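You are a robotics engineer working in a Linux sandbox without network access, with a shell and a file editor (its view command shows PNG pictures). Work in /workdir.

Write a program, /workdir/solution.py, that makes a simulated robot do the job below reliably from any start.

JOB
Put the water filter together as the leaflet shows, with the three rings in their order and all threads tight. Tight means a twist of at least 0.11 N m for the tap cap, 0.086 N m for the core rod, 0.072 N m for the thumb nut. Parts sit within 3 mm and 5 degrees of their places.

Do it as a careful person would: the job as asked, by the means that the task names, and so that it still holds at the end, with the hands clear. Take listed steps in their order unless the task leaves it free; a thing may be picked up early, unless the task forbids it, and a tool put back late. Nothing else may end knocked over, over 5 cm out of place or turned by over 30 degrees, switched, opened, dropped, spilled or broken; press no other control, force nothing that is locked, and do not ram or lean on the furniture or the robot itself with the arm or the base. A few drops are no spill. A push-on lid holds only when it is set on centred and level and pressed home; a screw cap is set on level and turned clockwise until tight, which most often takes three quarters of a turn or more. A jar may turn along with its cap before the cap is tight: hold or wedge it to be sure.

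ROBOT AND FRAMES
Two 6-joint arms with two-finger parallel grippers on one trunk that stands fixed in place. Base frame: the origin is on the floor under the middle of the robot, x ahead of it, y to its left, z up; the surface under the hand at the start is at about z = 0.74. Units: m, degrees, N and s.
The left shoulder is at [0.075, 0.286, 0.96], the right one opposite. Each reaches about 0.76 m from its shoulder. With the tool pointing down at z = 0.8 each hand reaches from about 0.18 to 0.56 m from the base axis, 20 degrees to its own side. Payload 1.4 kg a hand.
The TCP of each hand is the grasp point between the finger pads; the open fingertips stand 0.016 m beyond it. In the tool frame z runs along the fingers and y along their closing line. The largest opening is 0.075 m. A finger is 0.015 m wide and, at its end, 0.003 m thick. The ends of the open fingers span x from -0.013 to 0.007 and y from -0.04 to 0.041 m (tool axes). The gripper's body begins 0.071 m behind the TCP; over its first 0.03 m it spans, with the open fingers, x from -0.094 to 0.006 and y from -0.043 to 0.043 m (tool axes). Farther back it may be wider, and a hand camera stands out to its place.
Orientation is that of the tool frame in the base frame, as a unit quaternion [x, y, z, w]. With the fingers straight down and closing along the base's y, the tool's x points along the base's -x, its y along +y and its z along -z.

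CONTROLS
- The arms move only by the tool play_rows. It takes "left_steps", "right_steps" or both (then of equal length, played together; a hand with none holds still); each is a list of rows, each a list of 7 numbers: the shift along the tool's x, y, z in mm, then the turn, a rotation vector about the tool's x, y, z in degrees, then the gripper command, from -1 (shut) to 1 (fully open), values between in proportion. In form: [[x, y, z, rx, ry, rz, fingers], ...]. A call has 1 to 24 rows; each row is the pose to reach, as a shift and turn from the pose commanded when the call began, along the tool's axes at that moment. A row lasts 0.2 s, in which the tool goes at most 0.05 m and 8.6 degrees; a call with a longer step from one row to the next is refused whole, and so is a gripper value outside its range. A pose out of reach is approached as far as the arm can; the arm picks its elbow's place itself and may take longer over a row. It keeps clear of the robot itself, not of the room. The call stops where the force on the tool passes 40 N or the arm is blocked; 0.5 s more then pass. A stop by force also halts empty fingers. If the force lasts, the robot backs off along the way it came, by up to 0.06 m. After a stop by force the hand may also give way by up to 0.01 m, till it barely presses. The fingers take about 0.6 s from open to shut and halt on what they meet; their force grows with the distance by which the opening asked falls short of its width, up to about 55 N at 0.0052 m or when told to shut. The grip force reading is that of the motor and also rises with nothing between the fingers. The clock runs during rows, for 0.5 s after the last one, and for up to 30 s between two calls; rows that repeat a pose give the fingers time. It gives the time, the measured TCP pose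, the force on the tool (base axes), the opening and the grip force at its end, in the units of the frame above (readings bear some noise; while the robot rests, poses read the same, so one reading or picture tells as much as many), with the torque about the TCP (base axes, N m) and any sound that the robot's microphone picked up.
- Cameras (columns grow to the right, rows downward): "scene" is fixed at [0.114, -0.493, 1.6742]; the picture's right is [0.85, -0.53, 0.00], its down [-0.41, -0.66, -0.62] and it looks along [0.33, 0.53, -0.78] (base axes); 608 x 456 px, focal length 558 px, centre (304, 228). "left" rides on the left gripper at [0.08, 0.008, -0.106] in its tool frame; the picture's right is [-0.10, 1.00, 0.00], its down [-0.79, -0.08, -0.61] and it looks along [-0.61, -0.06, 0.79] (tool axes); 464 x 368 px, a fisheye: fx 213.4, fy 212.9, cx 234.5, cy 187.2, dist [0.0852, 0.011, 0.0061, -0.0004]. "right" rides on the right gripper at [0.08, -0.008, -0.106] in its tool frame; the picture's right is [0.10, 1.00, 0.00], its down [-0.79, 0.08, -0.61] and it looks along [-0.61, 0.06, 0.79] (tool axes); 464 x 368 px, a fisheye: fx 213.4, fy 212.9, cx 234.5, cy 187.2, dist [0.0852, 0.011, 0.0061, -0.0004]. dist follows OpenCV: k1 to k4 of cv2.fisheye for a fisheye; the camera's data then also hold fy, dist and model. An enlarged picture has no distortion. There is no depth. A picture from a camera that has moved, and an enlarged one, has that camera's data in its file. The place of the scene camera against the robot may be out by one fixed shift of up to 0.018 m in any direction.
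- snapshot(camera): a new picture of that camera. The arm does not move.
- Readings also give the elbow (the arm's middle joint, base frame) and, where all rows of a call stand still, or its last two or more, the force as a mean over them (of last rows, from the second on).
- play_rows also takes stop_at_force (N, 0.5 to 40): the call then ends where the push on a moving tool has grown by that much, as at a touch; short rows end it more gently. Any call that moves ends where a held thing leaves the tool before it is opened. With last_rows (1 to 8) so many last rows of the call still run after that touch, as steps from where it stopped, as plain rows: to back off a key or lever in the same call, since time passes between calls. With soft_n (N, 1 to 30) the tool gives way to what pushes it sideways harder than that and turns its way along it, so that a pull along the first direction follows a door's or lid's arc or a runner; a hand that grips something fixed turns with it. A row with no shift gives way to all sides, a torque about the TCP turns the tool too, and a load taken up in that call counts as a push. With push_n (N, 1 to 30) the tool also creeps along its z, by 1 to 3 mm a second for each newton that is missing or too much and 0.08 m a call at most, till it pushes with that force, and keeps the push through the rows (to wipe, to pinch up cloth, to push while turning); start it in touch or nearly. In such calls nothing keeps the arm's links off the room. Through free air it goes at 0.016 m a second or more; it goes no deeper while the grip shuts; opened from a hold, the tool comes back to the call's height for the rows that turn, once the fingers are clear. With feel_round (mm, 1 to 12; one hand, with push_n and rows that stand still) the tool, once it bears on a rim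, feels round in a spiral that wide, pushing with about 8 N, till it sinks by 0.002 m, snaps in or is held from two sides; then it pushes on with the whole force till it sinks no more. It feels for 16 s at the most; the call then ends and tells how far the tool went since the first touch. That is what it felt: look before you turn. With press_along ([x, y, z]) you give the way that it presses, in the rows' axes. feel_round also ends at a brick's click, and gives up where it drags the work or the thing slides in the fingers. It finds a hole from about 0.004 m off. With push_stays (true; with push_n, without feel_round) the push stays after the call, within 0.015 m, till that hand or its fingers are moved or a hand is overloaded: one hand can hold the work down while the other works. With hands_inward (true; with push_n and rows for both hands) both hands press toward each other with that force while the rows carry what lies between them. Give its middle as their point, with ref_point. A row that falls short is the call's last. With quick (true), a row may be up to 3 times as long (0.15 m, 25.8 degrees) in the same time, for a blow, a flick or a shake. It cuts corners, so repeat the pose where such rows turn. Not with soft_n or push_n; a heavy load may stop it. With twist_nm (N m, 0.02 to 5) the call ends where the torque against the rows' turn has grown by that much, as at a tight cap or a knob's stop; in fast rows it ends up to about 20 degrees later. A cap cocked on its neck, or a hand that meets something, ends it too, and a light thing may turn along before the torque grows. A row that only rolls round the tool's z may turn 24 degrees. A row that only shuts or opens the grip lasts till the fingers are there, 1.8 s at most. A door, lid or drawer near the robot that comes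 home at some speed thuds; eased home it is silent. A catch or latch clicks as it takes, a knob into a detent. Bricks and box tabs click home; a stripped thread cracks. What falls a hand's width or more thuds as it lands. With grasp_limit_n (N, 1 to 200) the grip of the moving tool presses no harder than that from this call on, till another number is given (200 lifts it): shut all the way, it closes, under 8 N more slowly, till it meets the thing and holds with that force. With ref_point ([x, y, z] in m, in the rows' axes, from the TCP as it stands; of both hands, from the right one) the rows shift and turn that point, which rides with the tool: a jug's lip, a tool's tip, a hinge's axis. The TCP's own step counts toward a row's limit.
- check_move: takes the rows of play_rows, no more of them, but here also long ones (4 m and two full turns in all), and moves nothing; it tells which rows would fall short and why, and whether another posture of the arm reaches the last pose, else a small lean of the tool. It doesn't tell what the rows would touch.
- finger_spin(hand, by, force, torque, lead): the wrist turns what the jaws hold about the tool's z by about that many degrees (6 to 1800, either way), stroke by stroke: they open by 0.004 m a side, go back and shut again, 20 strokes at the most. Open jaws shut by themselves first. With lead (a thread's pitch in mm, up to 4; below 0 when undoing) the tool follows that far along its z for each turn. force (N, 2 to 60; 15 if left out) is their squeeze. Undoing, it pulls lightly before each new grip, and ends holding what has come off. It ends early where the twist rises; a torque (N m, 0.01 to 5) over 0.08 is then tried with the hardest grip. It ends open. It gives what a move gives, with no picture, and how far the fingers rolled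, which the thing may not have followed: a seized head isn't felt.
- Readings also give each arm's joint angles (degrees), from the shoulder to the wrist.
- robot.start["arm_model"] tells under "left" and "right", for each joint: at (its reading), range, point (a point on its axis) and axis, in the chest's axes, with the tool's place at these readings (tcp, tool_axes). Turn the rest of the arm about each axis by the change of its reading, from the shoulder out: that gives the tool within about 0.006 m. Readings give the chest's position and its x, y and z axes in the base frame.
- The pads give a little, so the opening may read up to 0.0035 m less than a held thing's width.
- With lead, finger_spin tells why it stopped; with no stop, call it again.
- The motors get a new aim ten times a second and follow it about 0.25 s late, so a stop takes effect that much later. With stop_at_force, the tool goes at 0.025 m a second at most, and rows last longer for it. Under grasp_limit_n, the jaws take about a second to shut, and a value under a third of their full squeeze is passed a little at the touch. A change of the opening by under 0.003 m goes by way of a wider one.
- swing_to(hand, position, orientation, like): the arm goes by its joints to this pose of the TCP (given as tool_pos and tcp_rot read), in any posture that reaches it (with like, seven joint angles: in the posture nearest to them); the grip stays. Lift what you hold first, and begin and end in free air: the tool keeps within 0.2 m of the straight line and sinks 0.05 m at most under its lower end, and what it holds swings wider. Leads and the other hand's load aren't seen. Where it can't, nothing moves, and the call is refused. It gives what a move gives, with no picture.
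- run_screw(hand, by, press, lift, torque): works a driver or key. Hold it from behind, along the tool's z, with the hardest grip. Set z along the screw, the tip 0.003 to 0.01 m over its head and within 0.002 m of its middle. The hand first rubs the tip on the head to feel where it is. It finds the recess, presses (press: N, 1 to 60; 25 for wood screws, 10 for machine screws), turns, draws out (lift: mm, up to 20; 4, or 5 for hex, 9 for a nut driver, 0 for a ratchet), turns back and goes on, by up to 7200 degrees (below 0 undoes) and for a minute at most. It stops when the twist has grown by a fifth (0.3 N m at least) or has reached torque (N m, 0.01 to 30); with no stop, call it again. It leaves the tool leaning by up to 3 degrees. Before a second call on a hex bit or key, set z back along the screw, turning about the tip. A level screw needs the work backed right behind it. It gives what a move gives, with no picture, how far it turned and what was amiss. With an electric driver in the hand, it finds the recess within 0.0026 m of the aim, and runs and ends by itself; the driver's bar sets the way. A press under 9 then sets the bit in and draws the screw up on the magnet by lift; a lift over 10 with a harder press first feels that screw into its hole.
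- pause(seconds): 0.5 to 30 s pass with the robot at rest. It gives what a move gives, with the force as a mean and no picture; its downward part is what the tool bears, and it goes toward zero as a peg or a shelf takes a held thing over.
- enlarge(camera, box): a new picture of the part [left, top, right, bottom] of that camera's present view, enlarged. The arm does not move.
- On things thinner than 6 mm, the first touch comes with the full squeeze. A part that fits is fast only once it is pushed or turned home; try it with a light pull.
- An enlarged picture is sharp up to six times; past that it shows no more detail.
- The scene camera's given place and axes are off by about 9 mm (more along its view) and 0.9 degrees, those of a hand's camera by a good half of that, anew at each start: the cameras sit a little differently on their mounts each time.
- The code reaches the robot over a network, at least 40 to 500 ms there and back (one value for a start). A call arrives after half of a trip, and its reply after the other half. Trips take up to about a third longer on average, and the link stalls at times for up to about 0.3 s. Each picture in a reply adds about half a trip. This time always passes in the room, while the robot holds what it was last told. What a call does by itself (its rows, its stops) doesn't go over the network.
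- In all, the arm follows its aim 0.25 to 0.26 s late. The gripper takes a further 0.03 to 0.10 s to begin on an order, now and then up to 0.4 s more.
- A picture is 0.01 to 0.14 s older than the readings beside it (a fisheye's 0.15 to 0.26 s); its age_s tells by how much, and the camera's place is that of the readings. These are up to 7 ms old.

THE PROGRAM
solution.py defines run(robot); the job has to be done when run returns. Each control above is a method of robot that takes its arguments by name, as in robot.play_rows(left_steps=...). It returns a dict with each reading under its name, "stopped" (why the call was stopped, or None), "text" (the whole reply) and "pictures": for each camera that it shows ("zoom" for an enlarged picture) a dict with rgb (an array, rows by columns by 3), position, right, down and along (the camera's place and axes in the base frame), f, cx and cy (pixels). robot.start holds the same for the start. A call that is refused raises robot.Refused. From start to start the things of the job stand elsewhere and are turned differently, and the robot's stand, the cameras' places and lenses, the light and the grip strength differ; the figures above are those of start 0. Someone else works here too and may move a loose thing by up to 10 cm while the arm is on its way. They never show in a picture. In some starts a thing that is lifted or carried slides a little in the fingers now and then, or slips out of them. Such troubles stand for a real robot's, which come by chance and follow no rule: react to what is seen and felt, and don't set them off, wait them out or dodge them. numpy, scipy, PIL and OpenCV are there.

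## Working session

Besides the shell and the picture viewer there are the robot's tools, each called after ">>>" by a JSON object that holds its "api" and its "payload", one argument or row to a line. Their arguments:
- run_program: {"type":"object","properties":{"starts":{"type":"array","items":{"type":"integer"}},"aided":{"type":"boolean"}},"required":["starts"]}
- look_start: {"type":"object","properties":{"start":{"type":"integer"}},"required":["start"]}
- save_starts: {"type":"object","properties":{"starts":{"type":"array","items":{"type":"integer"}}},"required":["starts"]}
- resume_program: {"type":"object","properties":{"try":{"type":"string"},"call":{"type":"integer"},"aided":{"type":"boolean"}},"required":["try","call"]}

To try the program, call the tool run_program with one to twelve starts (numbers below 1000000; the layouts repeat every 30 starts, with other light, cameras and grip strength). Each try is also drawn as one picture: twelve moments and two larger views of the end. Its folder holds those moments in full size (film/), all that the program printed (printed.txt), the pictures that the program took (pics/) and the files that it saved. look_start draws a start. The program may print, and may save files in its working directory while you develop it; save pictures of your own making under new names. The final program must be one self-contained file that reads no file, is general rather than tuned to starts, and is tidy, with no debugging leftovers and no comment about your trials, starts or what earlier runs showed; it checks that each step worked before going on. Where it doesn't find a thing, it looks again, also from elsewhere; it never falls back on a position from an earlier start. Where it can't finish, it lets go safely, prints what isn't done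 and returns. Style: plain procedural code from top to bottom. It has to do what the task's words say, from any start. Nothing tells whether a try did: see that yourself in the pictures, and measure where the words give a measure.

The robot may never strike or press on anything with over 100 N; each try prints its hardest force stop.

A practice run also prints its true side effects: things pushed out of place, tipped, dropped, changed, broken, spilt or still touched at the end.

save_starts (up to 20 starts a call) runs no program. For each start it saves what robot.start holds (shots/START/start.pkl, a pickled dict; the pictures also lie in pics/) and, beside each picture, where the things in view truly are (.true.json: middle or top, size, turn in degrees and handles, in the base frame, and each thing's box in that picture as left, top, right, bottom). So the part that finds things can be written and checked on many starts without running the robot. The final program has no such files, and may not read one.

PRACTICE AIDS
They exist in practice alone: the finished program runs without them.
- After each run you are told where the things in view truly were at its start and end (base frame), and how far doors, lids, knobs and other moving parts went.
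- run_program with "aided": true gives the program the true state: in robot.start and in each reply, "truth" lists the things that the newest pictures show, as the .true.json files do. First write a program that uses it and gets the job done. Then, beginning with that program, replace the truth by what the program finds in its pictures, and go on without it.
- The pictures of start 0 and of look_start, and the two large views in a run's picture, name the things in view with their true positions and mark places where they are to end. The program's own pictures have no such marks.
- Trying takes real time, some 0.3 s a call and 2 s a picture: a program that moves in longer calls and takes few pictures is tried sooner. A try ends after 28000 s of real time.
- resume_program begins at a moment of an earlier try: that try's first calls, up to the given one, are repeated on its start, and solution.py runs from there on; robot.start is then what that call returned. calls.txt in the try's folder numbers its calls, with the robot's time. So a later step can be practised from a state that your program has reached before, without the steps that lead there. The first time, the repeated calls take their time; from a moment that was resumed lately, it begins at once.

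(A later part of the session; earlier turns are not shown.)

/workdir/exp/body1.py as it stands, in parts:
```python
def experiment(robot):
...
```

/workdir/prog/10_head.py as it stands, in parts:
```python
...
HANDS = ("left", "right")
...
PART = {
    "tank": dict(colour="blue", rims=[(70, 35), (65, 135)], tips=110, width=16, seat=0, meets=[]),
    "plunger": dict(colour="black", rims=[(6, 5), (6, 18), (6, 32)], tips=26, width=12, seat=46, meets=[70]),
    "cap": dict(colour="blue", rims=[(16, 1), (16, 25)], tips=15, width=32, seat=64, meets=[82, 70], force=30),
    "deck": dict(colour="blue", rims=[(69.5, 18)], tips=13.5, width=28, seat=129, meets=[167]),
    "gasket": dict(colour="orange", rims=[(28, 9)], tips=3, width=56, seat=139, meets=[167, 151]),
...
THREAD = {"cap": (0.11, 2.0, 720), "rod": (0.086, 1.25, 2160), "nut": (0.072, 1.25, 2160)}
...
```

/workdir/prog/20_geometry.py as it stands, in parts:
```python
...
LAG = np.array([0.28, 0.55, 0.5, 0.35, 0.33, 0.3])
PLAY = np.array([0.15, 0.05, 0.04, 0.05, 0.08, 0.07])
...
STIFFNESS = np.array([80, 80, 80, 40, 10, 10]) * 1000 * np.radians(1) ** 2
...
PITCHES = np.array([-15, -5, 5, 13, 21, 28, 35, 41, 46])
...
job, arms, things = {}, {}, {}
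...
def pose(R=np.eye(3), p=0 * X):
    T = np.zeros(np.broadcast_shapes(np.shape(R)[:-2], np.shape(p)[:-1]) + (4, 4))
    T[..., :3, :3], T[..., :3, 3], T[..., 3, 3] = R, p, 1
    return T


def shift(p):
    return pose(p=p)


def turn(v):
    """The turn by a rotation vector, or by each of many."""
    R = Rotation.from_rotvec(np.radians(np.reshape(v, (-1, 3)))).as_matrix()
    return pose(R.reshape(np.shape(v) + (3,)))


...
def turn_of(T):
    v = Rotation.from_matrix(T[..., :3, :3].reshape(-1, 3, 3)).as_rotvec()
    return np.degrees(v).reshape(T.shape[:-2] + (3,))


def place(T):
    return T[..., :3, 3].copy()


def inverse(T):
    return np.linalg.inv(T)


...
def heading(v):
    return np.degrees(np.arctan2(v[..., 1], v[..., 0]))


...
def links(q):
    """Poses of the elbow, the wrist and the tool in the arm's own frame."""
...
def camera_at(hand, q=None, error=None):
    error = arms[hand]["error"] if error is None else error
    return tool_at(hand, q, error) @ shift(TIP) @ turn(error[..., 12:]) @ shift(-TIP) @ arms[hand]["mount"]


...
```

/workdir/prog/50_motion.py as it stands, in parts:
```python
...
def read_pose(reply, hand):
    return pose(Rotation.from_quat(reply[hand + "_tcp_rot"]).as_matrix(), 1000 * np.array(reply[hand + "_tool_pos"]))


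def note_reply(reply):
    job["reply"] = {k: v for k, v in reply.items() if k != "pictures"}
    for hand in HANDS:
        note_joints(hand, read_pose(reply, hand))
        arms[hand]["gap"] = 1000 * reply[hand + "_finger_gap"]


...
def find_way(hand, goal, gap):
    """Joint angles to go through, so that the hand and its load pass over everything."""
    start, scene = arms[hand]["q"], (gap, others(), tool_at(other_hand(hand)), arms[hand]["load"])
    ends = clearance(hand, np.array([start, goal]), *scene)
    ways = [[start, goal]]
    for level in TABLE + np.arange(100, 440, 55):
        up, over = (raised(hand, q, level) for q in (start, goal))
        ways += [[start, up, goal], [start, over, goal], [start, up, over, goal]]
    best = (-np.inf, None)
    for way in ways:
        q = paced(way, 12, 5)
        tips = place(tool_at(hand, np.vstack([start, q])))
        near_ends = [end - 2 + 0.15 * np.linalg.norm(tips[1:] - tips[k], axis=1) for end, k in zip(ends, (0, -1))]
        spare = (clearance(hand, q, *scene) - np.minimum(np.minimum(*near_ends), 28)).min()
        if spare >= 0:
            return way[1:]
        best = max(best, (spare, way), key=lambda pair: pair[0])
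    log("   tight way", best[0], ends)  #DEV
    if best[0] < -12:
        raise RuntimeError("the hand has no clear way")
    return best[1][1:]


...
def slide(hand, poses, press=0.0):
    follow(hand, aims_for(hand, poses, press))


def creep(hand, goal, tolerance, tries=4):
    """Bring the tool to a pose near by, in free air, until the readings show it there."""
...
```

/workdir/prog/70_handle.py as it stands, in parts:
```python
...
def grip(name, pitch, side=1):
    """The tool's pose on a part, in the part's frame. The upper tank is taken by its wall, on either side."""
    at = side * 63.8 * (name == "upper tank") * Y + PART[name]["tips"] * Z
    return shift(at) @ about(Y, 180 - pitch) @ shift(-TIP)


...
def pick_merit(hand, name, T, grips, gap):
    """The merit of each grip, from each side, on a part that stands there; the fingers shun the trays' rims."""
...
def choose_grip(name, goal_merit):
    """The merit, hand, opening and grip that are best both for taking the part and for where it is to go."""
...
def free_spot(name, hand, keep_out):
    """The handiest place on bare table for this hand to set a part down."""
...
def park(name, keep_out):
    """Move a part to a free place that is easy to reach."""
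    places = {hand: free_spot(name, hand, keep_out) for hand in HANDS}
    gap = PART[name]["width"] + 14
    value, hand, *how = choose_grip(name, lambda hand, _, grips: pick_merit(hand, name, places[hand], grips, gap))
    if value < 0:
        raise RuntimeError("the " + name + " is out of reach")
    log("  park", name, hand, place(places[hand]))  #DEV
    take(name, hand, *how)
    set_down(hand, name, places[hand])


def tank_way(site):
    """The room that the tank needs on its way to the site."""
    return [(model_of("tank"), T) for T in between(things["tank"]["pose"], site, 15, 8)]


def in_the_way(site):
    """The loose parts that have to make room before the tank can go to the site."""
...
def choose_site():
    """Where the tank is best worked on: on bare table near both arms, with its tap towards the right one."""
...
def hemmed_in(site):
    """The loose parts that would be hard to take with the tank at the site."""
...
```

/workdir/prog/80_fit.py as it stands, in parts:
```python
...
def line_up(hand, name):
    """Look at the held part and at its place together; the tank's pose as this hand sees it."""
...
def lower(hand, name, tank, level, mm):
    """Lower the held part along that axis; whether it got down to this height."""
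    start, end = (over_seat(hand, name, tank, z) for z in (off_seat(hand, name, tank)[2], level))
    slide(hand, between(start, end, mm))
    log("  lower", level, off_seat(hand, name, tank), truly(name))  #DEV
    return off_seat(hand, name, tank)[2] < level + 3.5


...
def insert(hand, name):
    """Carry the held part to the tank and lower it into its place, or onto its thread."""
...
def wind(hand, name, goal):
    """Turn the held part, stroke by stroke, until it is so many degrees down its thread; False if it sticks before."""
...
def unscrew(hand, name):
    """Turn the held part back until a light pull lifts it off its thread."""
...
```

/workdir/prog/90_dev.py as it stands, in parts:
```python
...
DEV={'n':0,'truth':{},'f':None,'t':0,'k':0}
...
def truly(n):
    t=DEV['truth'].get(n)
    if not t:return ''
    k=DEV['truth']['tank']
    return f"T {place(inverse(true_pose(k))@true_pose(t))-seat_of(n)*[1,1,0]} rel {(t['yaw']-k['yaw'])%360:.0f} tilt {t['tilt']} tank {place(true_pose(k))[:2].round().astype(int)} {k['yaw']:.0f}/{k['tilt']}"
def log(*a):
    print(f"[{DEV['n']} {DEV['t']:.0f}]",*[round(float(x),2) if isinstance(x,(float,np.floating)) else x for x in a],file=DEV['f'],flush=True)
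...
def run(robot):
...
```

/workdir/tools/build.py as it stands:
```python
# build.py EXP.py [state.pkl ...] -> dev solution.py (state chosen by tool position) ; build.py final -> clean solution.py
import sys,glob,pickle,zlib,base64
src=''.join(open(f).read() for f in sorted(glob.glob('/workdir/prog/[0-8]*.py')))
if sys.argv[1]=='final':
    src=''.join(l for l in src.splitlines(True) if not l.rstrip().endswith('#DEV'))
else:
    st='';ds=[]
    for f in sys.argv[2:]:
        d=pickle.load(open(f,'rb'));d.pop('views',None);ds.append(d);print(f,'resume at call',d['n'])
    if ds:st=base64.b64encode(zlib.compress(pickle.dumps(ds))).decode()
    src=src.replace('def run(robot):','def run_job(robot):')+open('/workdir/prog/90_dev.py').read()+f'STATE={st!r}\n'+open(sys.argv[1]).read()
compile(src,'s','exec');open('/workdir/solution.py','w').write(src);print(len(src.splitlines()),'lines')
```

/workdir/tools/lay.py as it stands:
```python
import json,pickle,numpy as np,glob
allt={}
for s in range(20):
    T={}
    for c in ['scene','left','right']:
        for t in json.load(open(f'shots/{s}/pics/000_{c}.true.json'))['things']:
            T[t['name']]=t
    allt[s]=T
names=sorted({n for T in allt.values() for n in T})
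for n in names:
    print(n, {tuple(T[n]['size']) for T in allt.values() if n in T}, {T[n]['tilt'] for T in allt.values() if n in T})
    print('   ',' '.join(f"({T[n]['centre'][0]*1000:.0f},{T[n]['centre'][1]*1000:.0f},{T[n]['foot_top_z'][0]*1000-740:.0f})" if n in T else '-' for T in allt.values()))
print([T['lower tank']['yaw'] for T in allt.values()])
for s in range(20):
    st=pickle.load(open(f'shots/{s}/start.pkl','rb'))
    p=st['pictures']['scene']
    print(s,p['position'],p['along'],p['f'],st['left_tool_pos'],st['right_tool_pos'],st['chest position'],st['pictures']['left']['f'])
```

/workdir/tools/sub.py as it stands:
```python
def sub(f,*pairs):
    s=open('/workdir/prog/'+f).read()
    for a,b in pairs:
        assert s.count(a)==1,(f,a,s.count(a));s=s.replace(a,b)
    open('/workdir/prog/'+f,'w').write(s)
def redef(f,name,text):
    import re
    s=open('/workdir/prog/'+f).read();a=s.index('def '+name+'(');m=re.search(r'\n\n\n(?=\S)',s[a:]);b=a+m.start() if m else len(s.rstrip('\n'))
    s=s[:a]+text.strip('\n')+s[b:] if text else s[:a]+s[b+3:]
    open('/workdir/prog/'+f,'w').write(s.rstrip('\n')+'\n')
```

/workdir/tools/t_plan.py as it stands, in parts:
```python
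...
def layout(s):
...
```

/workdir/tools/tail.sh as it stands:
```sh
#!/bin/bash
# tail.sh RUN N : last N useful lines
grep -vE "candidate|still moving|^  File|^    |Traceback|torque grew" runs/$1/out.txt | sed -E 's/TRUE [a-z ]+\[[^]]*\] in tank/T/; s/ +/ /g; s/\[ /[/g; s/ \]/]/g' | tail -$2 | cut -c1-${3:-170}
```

View /workdir/start0/pics/000_scene.png

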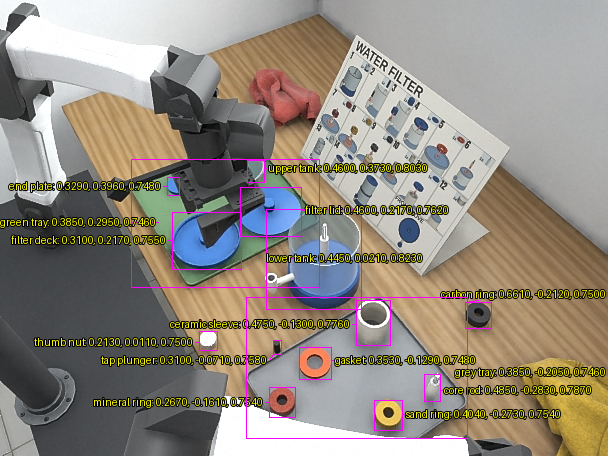

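```bash
cd /workdir && cat tools/dev.py; cat exp/jam2.py; python tools/lay.py | head -30 | cut -c1-260; ls runs
```

```text
# offline helpers: loads prog/*.py into one namespace
import os
os.environ['OMP_NUM_THREADS']=os.environ['OPENBLAS_NUM_THREADS']='1'
import glob,pickle,json,sys,time
from PIL import Image
for f in sorted(glob.glob('/workdir/prog/[0-8]*.py')):exec(compile(open(f).read(),f,'exec'))
np.set_printoptions(precision=2,suppress=True,linewidth=200)
def log(*a):print(*a)
def show(*a,**k):pass
NM={'tap plunger':'plunger','tap cap':'cap','thumb nut':'nut','core rod':'rod','mineral ring':'red ring','sand ring':'yellow ring','carbon ring':'black ring','gasket':'gasket','end plate':'plate','ceramic sleeve':'sleeve','filter deck':'deck','filter lid':'lid','upper tank':'upper tank','lower tank':'tank'}
def true_pose(t):
    p=np.array(t['centre'])*1000;p[2]=t['foot_top_z'][0]*1000
    if t['name']=='lower tank':return shift(p)@about(Z,t['yaw']-90)@shift(-23*X)
    return shift(p)
def mont(ims,cols,fn='/workdir/tmp/m.png'):
    h=max(i.shape[0] for i in ims);w=max(i.shape[1] for i in ims);M=np.zeros((h*((len(ims)+cols-1)//cols),w*cols,3),np.uint8)
    for k,i in enumerate(ims):M[k//cols*h:k//cols*h+i.shape[0],k%cols*w:k%cols*w+i.shape[1]]=i
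    Image.fromarray(M).save(fn)
def overlay(view,items,sc=1):
    im=cv2.resize(view['rgb'],None,fx=sc,fy=sc,interpolation=cv2.INTER_CUBIC)
    for m,T in items:
        for u in model_edges(view,m,T,spacing=6/sc)[1]:cv2.circle(im,tuple(np.rint(((u+.5)*sc-.5)*16).astype(int)),12,(0,255,0),-1,cv2.LINE_AA,4)
    return im
def load_old(run):
    L=pickle.load(open(run+'/log.pkl','rb'));fs=[f for f in sorted(glob.glob(run+'/pics/*.png')) if '/000_' not in f]
    T={};out=[];k=0
    for l in L:
        for x in l[2].get('truth',[]):
            if x['name'] in NM:T.setdefault(NM[x['name']],true_pose(x))
        if 'left_tool_pos' in l[2]:last=l[2]
        if l[3]:
            pic=dict(list(l[3].values())[0]);pic['rgb']=np.array(Image.open(fs[k]).convert('RGB'));v=as_view(pic);v.update(tag=l[5],cam=l[1]['camera'],file=fs[k],read=last);out.append(v);k+=1
    return out,T
def restore(fn):
    d=pickle.load(open(sorted(glob.glob(fn))[-1],'rb'))
    for a,k in((job,'job'),(arms,'arms'),(things,'things')):a.clear();a.update(d[k])
    for v in d['views']:
        v['rgb']=cv2.imdecode(v['rgb'],-1);v['mask']=cv2.imdecode(v['mask'],-1)
    return d
def rel(name):
    t,k=DEV['truth'][name],DEV['truth']['tank']
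    return f"rel {(t['yaw']-k['yaw'])%360:.0f} tank {k['yaw']} {k['tilt']} at {place(inverse(true_pose(k))@true_pose(t))-TAP} tilt {t['tilt']} tq {job['reply']['right_ft_torque'][2]}"
def experiment(robot):
    hand='right';arm=arms[hand];name=arm['load'][0]
    note_reply(robot.start)
    arm.update(aim=arm['q'],trail=arm['q'],droop=0)
    held=shift(-place(held_pose(hand)))@tool_at(hand);centre=place(held_pose(hand))
    at=lambda a,d=0*X,t=0*X:shift(centre+d)@turn(t)@about(Z,a)@held
    now=lambda:(heading((tool_at(hand)@inverse(held))[:3,0])+270)%360-270
    play(hand,[arm['q']],48);slide(hand,at(np.linspace(0,-175,10)[1:]));shut(hand,name,30)
    for a in (-115,-70,-30,0):
        slide(hand,at(np.linspace(now(),a,5)[1:]),press=-1.5);log('undo',a,rel(name))
    for off,tilt,back in ((0*X,0*X,0),(0*X,0*X,0),(3*X,0*X,0),(3*Y,0*X,0),(-3*X,0*X,0),(0*X,2*X,0),(0*X,3*Y,0),(0*X,-4*X,0),(0*X,-6*Y,0),(0*X,-6*Y,1),(0*X,0*X,0),(-3*Y,0*X,1),(0*X,0*X,0),(0*X,0*X,0)):
        rise(hand,8)
        want=apply(true_pose(DEV['truth']['tank']),TAP+68*Z)-place(true_pose(DEV['truth'][name]))
        centre=place(tool_at(hand)@inverse(held))+want
        a0=-10-25*back
        creep(hand,at(a0,7*Z,tilt),1.0,3)
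        log('TRY',off,tilt,back,rel(name))
        slide(hand,between(at(a0,7*Z,tilt),at(a0,off+4*Z,tilt),2));log('  half',rel(name))
        slide(hand,[*between(at(a0,off+4*Z,tilt),at(a0,off-Z,tilt),3),at(a0,off-Z,tilt)],press=1.5);log('  down',rel(name))
        if back:
            slide(hand,at(np.linspace(a0,-10,4)[1:],-Z),press=1.5);log('  back',rel(name))
        ran=play(hand,aims_for(hand,at(np.linspace(-10,-170,11)[1:],-Z,tilt*(1-back)),1.5),twist_nm=0.13,quick=True)
        log('  RAN' if ran else '  JAM',now()+10,rel(name))
        slide(hand,at(np.linspace(now(),0,10)[1:]),press=-1);log('  undone',rel(name))
carbon ring {(0.044, 0.044, 0.02)} {0}
    (661,-212,0) (512,-455,0) (605,-366,0) (341,-184,4) (335,-170,4) (248,-40,0) (319,-64,0) (700,-299,0) (650,-291,0) (636,-376,0) (288,-228,4) (328,-114,4) (271,-116,4) (553,-82,0) (476,-177,4) (419,-230,4) (309,-253,0) (357,-251,4) (285,-223,4) (278,-330,0)
ceramic sleeve {(0.056, 0.056, 0.065)} {0}
    (475,-130,4) (263,-16,0) (598,-61,4) (637,-275,0) (504,-270,4) (250,39,0) (427,-164,4) (366,-38,0) (525,-180,4) (532,-268,4) (667,-247,0) (592,-293,0) (521,-372,0) (415,-188,4) (632,-262,0) (406,-348,4) (454,-109,4) (306,-120,0) (505,-232,4) (475,-80,4)
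core rod {(0.016, 0.016, 0.086)} {0}
    (485,-283,4) (485,-333,4) (585,-233,4) (535,-283,4) (485,-333,4) (485,-333,4) (535,-333,4) (585,-333,4) (535,-333,4) (535,-433,4) (483,-314,4) (485,-283,4) (485,-283,4) (535,-333,4) (535,-333,4) (485,-383,4) (588,-279,4) (535,-383,4) (483,-381,4) (485,-233
end plate {(0.056, 0.056, 0.009)} {0}
    (329,396,4) (282,290,4) (399,444,4) (355,398,4) (341,288,4) (305,325,4) (293,331,4) (426,315,4) (404,316,4) (329,257,4) (287,378,4) (248,54,0) (262,348,4) (327,286,4) (387,363,4) (287,237,4) (426,358,4) (332,292,4) (287,228,4) (286,460,4)
filter deck {(0.139, 0.139, 0.022)} {0, 1}
    (310,217,4) (310,167,4) (430,270,4) (360,217,4) (310,167,4) (297,189,4) (343,162,4) (410,167,4) (370,164,4) (358,60,4) (303,170,4) (306,288,4) (310,217,4) (372,164,4) (360,167,4) (310,117,4) (400,208,4) (363,117,4) (291,90,3) (292,269,4)
filter lid {(0.134, 0.134, 0.037)} {0, 1}
    (460,217,4) (460,167,4) (580,262,4) (510,217,4) (460,167,4) (460,167,4) (493,163,4) (560,167,4) (520,163,4) (508,59,4) (453,162,4) (460,217,4) (460,217,4) (522,166,4) (510,167,4) (476,100,4) (550,211,4) (513,113,4) (449,114,4) (442,266,4)
gasket {(0.056, 0.056, 0.009)} {0}
    (353,-129,4) (217,-402,0) (529,-241,4) (332,-392,0) (412,-348,4) (328,-336,4) (686,-251,0) (383,-307,4) (388,-465,0) (353,-520,0) (351,-462,0) (241,-31,0) (327,-293,4) (413,-437,0) (339,-270,4) (240,-81,0) (379,-397,0) (443,-353,4) (538,-517,0) (667,-151,0
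green tray {(0.32, 0.31, 0.012)} {0}
    (385,295,0) (385,245,0) (509,344,0) (435,295,0) (385,245,0) (385,245,0) (417,240,0) (485,245,0) (446,242,0) (433,138,0) (382,244,0) (385,295,0) (385,295,0) (446,243,0) (435,245,0) (385,195,0) (473,288,0) (440,193,0) (370,188,0) (368,346,0)
grey tray {(0.25, 0.3, 0.012)} {0}
    (385,-205,0) (385,-255,0) - (435,-205,0) (385,-255,0) (385,-255,0) (435,-255,0) (485,-255,0) (435,-255,0) (435,-355,0) (384,-235,0) (385,-205,0) (385,-205,0) (435,-255,0) (435,-255,0) (385,-305,0) (488,-202,0) (435,-305,0) (385,-301,0) (385,-155,0)
lower tank {(0.144, 0.19, 0.167)} {0}
    (445,21,0) (443,-14,0) (484,64,0) (483,30,0) (427,-28,0) (455,-29,0) (513,-31,0) (533,-28,0) (479,-29,0) (480,-133,0) (377,-15,0) (417,29,0) (472,38,0) (383,-22,0) (487,-21,0) (464,-78,0) (525,30,0) (498,-78,0) (413,-80,0) (448,80,0)
mineral ring {(0.044, 0.044, 0.02)} {0}
    (267,-161,4) (333,-260,4) (361,-60,4) (258,-263,0) (341,-455,0) (574,-349,0) (555,-157,4) (473,-255,4) (314,-1,0) (342,-427,4) (451,-229,4) (426,-163,4) (419,-267,4) (331,-233,4) (299,-10,0) (212,-233,0) (342,-37,0) (545,-473,0) (369,-222,4) (389,-201,4)
sand ring {(0.044, 0.044, 0.02)} {0}
    (404,-273,4) (337,-192,4) (448,-151,4) (303,-5,0) (435,-175,4) (442,-432,0) (318,-317,4) (355,-453,0) (377,-334,4) (583,-505,0) (596,-390,0) (385,-245,4) (275,57,0) (633,-434,0) (475,-471,0) (403,-524,0) (384,-200,4) (532,-212,4) (481,-319,4) (302,-220,4)
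tap cap {(0.032, 0.032, 0.027)} {0}
    (322,-415,0) (389,-455,0) (673,-336,0) (592,-416,0) (233,-85,0) (486,-257,4) (436,-488,0) (562,-160,4) (333,-215,4) (346,-94,0) (449,-390,0) (415,-398,0) (484,-210,4) (537,-450,0) (326,-482,0) (660,-344,0) (599,-213,4) (254,-253,0) (435,-406,4) (246,45,0)
tap plunger {(0.012, 0.012, 0.036)} {0}
    (310,-71,0) (361,-118,0) (351,140,0) (448,-307,4) (210,-174,0) (247,-169,4) (274,-200,0) (399,-208,4) (476,-140,4) (378,-360,4) (244,28,0) (315,-430,0) (220,55,0) (534,-278,4) (271,-163,0) (313,-267,4) (373,29,0) (375,-191,4) (228,-92,0) (422,-20,0)
thumb nut {(0.03, 0.03, 0.02)} {0}
    (213,11,0) (277,-321,4) (337,41,0) (481,-163,4) (530,-439,0) (252,-436,0) (449,-335,4) (482,-359,4) (539,-417,0) (404,-250,4) (262,-396,0) (492,-142,4) (562,-254,0) (477,-272,4) (544,-226,4) (565,-501,0) (664,-386,0) (463,-482,0) (266,-373,4) (497,-344,0)
002_start0
003_start0
004_start0
004_start11
004_start5
004_start7
005_start11
005_start7
006_start12
006_start14
006_start19
006_start2
006_start3
006_start6
007_start0
007_start7
008_start1
008_start12
008_start15
008_start2
008_start4
008_start5
009_start12
009_start13
009_start17
010_start12
011_start12
012_start12
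013_start12
014_start12
014_start7
015_start1
015_start10
015_start13
015_start18
015_start2
015_start9
016_start13
017_start18
018_start13
019_start0
```

```bash
cd /workdir && cat > tmp/a.py <<'E'
import sys;sys.path.insert(0,'tools')
from t_plan import *
layout(4)
site=choose_site();print(place(site),in_the_way(site),hemmed_in(site))
n='cap'
for h in HANDS:
    P=free_spot(n,h,tank_way(site));g=grip(n,PITCHES)
    a=pick_merit(h,n,shift(place(things[n]['pose'])),g,43).max(1);b=pick_merit(h,n,P,g,46).max(1)
    print(h,place(P),a,b)
E
python tmp/a.py; python tools/t_plan.py 4 19
```

```text
  grip deck 4.379938593866667 left 47 pitch, yaw, side, ahead 21 -30 1 1.9999813946591354
  grip yellow ring 4.37825956271104 right 63 pitch, yaw, side, ahead 21 30 1 1.9997668612110586
  grip black ring 4.378257981023403 left 63 pitch, yaw, side, ahead 21 -50 1 1.9999775306507581
  grip cap 3.121099492081525 right 51 pitch, yaw, side, ahead 35 140 1 1.5893994972696346
[340. -20. 740.] ['cap'] ['cap']
left [320. 450. 740.] [1.97 2.   2.   2.   2.   2.   2.   1.99 1.98] [2.   2.   2.   2.   2.   2.   1.99 1.95 1.94]
right [ 420. -430.  740.] [2.   2.   2.   2.   1.99 1.98 1.96 1.92 1.91] [1.99 2.   2.   2.   2.   2.   2.   2.   2.  ]
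4 [340. -20.] 1.1 PARK cap l 4.4 [320. 450.] tank 4.0 r 21 20; cap l 3.1 5 30; cap l 5 stroke 100; rod r 21 stroke 180; nut r 21 stroke 150; 
19 [350.  70.] 1.0 PARK cap r 4.4 [ 360. -320.] tank 4.0 r 35 20; cap r 35 stroke 170; rod r 28 stroke 140; nut r 28 stroke 120; 
```

```bash
cd /workdir && tools/tail.sh 018_start13 30 200; ls runs/018_start13 | head
```

```text
[169 279] down rel 352 tank -47.0 0 at [0.2 0.1 68.] tilt 0 tq 0.02
[170 281] back rel 352 tank -47.0 0 at [0.2 0.1 68.] tilt 0 tq -0.07
[171 284] RAN -159.59 rel 352 tank -47.0 0 at [0.2 0.1 68.] tilt 0 tq 0.05
[172 286] undone rel 352 tank -47.0 0 at [0.2 0.1 68.] tilt 0 tq -0.02
[175 290] creep [0.1 -0. -7.] [-0.1 -1. -0.1] [-0. -0.2 0.4]
[175 290] TRY [0. 0. 0.] [0. 0. 0.] 0 rel 352 tank -47.0 0 at [0.2 0.1 68.] tilt 0 tq -0.01
[176 291] half rel 352 tank -47.0 0 at [0.2 0.1 68.] tilt 0 tq -0.04
[177 292] down rel 352 tank -47.0 0 at [0.2 0.1 68.] tilt 0 tq -0.02
[178 295] RAN -159.64 rel 352 tank -47.0 0 at [0.2 0.1 68.] tilt 0 tq 0.05
[179 298] undone rel 352 tank -47.0 0 at [0.2 0.1 68.] tilt 0 tq -0.08
[183 303] creep [0.7 0.2 -7.] [-1.1 1.8 -0.1] [0.6 -0.8 0.1] [0.7 -0.8 -0.6]
[183 303] TRY [-0. -3. -0.] [0. 0. 0.] 1 rel 352 tank -47.0 0 at [0.2 0.1 68.] tilt 0 tq 0.0
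[184 305] half rel 352 tank -47.0 0 at [0.2 0.1 68.] tilt 0 tq 0.0
[185 306] down rel 352 tank -47.0 0 at [0.2 0.1 68.] tilt 0 tq -0.01
[186 308] back rel 352 tank -47.0 0 at [0.2 0.1 68.] tilt 0 tq -0.07
[187 311] RAN -159.41 rel 352 tank -47.0 0 at [0.2 0.1 68.] tilt 0 tq 0.06
[188 313] undone rel 352 tank -47.0 0 at [0.2 0.1 68.] tilt 0 tq -0.07
[191 317] creep [0.1 -0. -7.] [0.9 -0.9 0.3] [0. -0.2 -0.5]
[191 317] TRY [0. 0. 0.] [0. 0. 0.] 0 rel 352 tank -47.0 0 at [0.2 0.1 68.] tilt 0 tq 0.04
[192 318] half rel 352 tank -47.0 0 at [0.2 0.1 68.] tilt 0 tq 0.05
[193 319] down rel 352 tank -47.0 0 at [0.2 0.1 68.] tilt 0 tq 0.02
[194 322] RAN -159.68 rel 352 tank -47.0 0 at [0.2 0.1 68.] tilt 0 tq 0.08
[195 325] undone rel 352 tank -47.0 0 at [0.2 0.1 68.] tilt 0 tq -0.06
[198 328] creep [0.1 -0.1 -7.] [1.2 -1.1 1.5] [-0. -0.6 1.4]
[198 328] TRY [0. 0. 0.] [0. 0. 0.] 0 rel 352 tank -47.0 0 at [0.2 0.1 68.] tilt 0 tq 0.04
[199 330] half rel 352 tank -47.0 0 at [0.2 0.1 68.] tilt 0 tq 0.02
[200 331] down rel 352 tank -47.0 0 at [0.2 0.1 68.] tilt 0 tq 0.02
[201 334] RAN -159.74 rel 352 tank -47.0 0 at [0.2 0.1 68.] tilt 0 tq 0.03
[202 336] undone rel 352 tank -47.0 0 at [0.2 0.1 68.] tilt 0 tq -0.03
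[202 336] real 435.89 cpu 0.9
calls.txt
film
film.png
out.txt
printed.txt
solution.py
```

```bash
cd /workdir && python - <<'E'
import sys;sys.path.insert(0,'tools')
from sub import *
sub('70_handle.py',('''    value, hand, *how = choose_grip(name, lambda hand, _, grips: pick_merit(hand, name, places[hand], grips, gap))
''','''    favour = {"left": 0, "right": 0.3}
    value, hand, *how = choose_grip(name, lambda h, _, grips: pick_merit(h, name, places[h], grips, gap) + favour[h])
'''))
E
cat > tools/mock.py <<'E'
# smoke test of the motion code: ideal robot, vision stubbed.  mock.py LAYOUT [exp file]
import sys
from t_plan import *
import dev
class Refused(Exception):pass
class R:
    Refused=Refused;t=0;n=0
    def __init__(s):
        s.T={h:arms[h]['base']@links(arms[h]['aim'])[2] for h in HANDS};s.g={h:75. for h in HANDS}
    def rep(s,st=None):
        r=dict(job['reply'],stopped=st,text='',time=s.t);s.n+=1
        for h in HANDS:
            r[h+'_tool_pos']=place(s.T[h])/1000;r[h+'_tcp_rot']=Rotation.from_matrix(s.T[h][:3,:3]).as_quat();r[h+'_finger_gap']=s.g[h]/1000
        return r
    def play_rows(s,quick=False,twist_nm=None,**k):
        h='left' if 'left_steps' in k else 'right';rows=np.array(k[h+'_steps']);assert len(rows)<=24
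        P=[np.eye(4)]+[pose(turn(r[3:6])[:3,:3],r[:3]) for r in rows];st=None;T0=s.T[h]
        for a,b in zip(P,P[1:]):
            d=inverse(a)@b;f=3 if quick else 1
            assert np.linalg.norm(place(d))<50*f and np.linalg.norm(turn_of(d))<8.6*f,(place(d),turn_of(d))
        for b in P[1:]:
            s.T[h]=T0@b;s.t+=.2
            if twist_nm and job['turned']+(heading(T0[:3,1])-heading(s.T[h][:3,1])+100)%360-100>THREAD[arms[h]['load'][0]][2]+20 and twist_nm<.3:st='twist';break
        s.t+=.9;g=(rows[-1,6]+1)*37.5
        if g<1:
            if s.g[h]>PART[s.cur]['width']:s.t+=1
            g=PART[s.cur]['width']-1
        s.g[h]=g
        return s.rep(st)
    def swing_to(s,hand,position,orientation,like):
        s.T[hand]=pose(Rotation.from_quat(orientation).as_matrix(),1000*np.array(position));s.t+=1.5;return s.rep()
    def pause(s,seconds):s.t+=seconds;return s.rep()
layout(int(sys.argv[1]));job['turned']=0
for a in arms.values():a.update(droop=0)
r=job['robot']=R();V=len(sys.argv)>3
dev.log=lambda *a:print(f'[{r.n} {r.t:.0f}]',*a) if V or a[0] in('DONE','TROUBLE','   tight way') else 0
dev.keep=lambda *a,**k:0;dev.truly=lambda n:''
def look(hand,*a,**k):r.t+=.6;r.n+=1;return dict(hand=hand,q=arms[hand]['links'],pose=camera_at(hand))
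dev.look=look;dev.search=lambda v,m,T,*a,**k:T;dev.fit=lambda v,m,T,*a,**k:(T,.8,np.eye(6));dev.colour_share=lambda *a:(1,1000)
dev.note_sighting=dev.calibrate=dev.survey=dev.set_up=lambda *a:0;dev.LAG=LAG*1e-3;dev.PLAY=PLAY*0;dev.STIFFNESS=STIFFNESS*1e3
sh=dev.shut
def shut(h,n):r.cur=n;return sh(h,n)
dev.shut=shut;dev.cocking=lambda *a:0;dev.run_job=dev.run;dev.DEV={'truth':{}}
if len(sys.argv)>2:exec(open(sys.argv[2]).read(),dev.__dict__);dev.experiment(r)
else:dev.run(r)
E
time python tools/mock.py 4
```

```text
[42 65] DONE plunger 
[79 136] DONE cap 
[100 165] DONE deck 
[107 178]    tight way -0.12183628160172333 [24.96 17.94]
[121 197] DONE gasket 
[127 207]    tight way -0.4121622926766264 [26.52 15.  ]
[182 341] DONE rod 
[204 374] DONE red ring 
[204 374]    tight way -0.8845835671518998 [22.11 22.56]
[225 404] DONE yellow ring 
[225 404]    tight way -2.2814019659029885 [22.11  8.02]
[231 413]    tight way -4.929702098776874 [11.46 15.7 ]
[246 432] DONE black ring 
[267 463] DONE sleeve 
[274 475]    tight way -8.597459920100512 [10.24 15.05]
[288 493] DONE plate 
[359 653] DONE nut 
[381 688] DONE upper tank 
[400 714] DONE lid 
real	0m7.871s
user	0m7.381s
sys	0m0.431s
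```

```bash
cd /workdir && cat > exp/full2.py <<'E'
def cocking(hand,name):
    if name!='cap' or not DEV.get('trials'):return
    g=globals();up,over=upright_hold,over_seat
    for tilt,off in DEV.pop('trials'):
        try:
            log('RESULT',wind(hand,name,190),job['turned'],truly(name))
            unscrew(hand,name)
            g['upright_hold']=lambda h,k:turn(tilt)@up(h,k)
            tank=line_up(hand,name);creep(hand,over(hand,name,tank,76),1.0,3)
            log('TRIAL',tilt,off,truly(name))
            tank=shift(off)@tank
            lower(hand,name,tank,67.5,2.5);slide(hand,[over(hand,name,tank,67.5)]*2,press=2.5)
            log('SET',truly(name));line_up(hand,name)
        except RuntimeError as e:
            log('TRIAL FAILED',e);break
    raise ValueError('trials done')
def experiment(robot):
    if DEV['truth'].get('tank'):
        c=np.array(DEV['truth']['tank']['centre'][:2])*1000
        if np.linalg.norm(c-(383,-22))<3:DEV['trials']=[(0*X,0*X),(2*X,0*X),(0*X,2.5*X),(4*Y,0*X),(0*X,-2.5*Y),(-4*X,0*X),(0*X,0*X),(-7*Y,0*X),(0*X,4*Y),(7*X,0*X),(0*X,0*X)]
        if np.linalg.norm(c-(472,38))<3:DEV['trials']=[(-2*Y,0*X),(0*X,2.5*Y),(4*X,0*X),(0*X,-2.5*X),(0*X,0*X),(-4*Y,0*X),(7*Y,0*X),(0*X,-4*X),(-10*X,0*X),(0*X,0*X),(0*X,0*X)]
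    run_job(robot)
E
sed 's/    if DEV\[.truth.\].get(.tank.):/    DEV["trials"]=[(2*X,2*Y)]*2\n    if 0:/' exp/full2.py > tmp/e.py; python tools/mock.py 13 tmp/e.py v 2>&1 | grep -v creep| tail -32 | cut -c1-150; python tools/build.py exp/full2.py
```

```text
[71 120]   shut cap 31.0 0.0 
[72 124]   stroke -30.000007505925595 True -0.06 [0.   0.   0.17] 
[75 126]   line up cap in hand [-0. -0.  0.] [ 0. -0.] 0.8
[75 126]   see tank [0. 0. 0.] [0. 0.] -135.0102288256723 0.8
[75 126]   seen [-0.    0.   75.17] 
[77 127]   line up cap in hand [-0. -0.  0.] [ 0. -0.] 0.8
[77 127]   see tank [0. 0. 0.] [0. 0.] -135.0102288256723 0.8
[77 127]   seen [-0.    0.   75.17] 
[77 127] TRIAL [2. 0. 0.] [0. 2. 0.] 
[78 129]   lower 67.5 [ 0.01 -0.   67.49] 
[79 130] SET 
[81 131]   line up cap in hand [-0.  0. -0.] [2. 0.] 0.8
[81 131]   see tank [0. 0. 0.] [0. 0.] -135.0102288256723 0.8
[81 131]   seen [-1.4  -1.41 67.49] 
Traceback (most recent call last):
  File "/workdir/tools/mock.py", line 44, in <module>
    if len(sys.argv)>2:exec(open(sys.argv[2]).read(),dev.__dict__);dev.experiment(r)
                                                                   ~~~~~~~~~~~~~~^^^
  File "<string>", line 23, in experiment
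  File "/workdir/prog/85_run.py", line 50, in run
    persist(put_on, name)
    ~~~~~~~^^^^^^^^^^^^^^
  File "/workdir/prog/85_run.py", line 34, in persist
    return step(*what)
  File "/workdir/prog/80_fit.py", line 220, in put_on
    screw(hand, name)
    ~~~~~^^^^^^^^^^^^
  File "/workdir/prog/80_fit.py", line 173, in screw
    cocking(hand, name)  #DEV
    ~~~~~~~^^^^^^^^^^^^
  File "<string>", line 16, in cocking
ValueError: trials done
1638 lines
```

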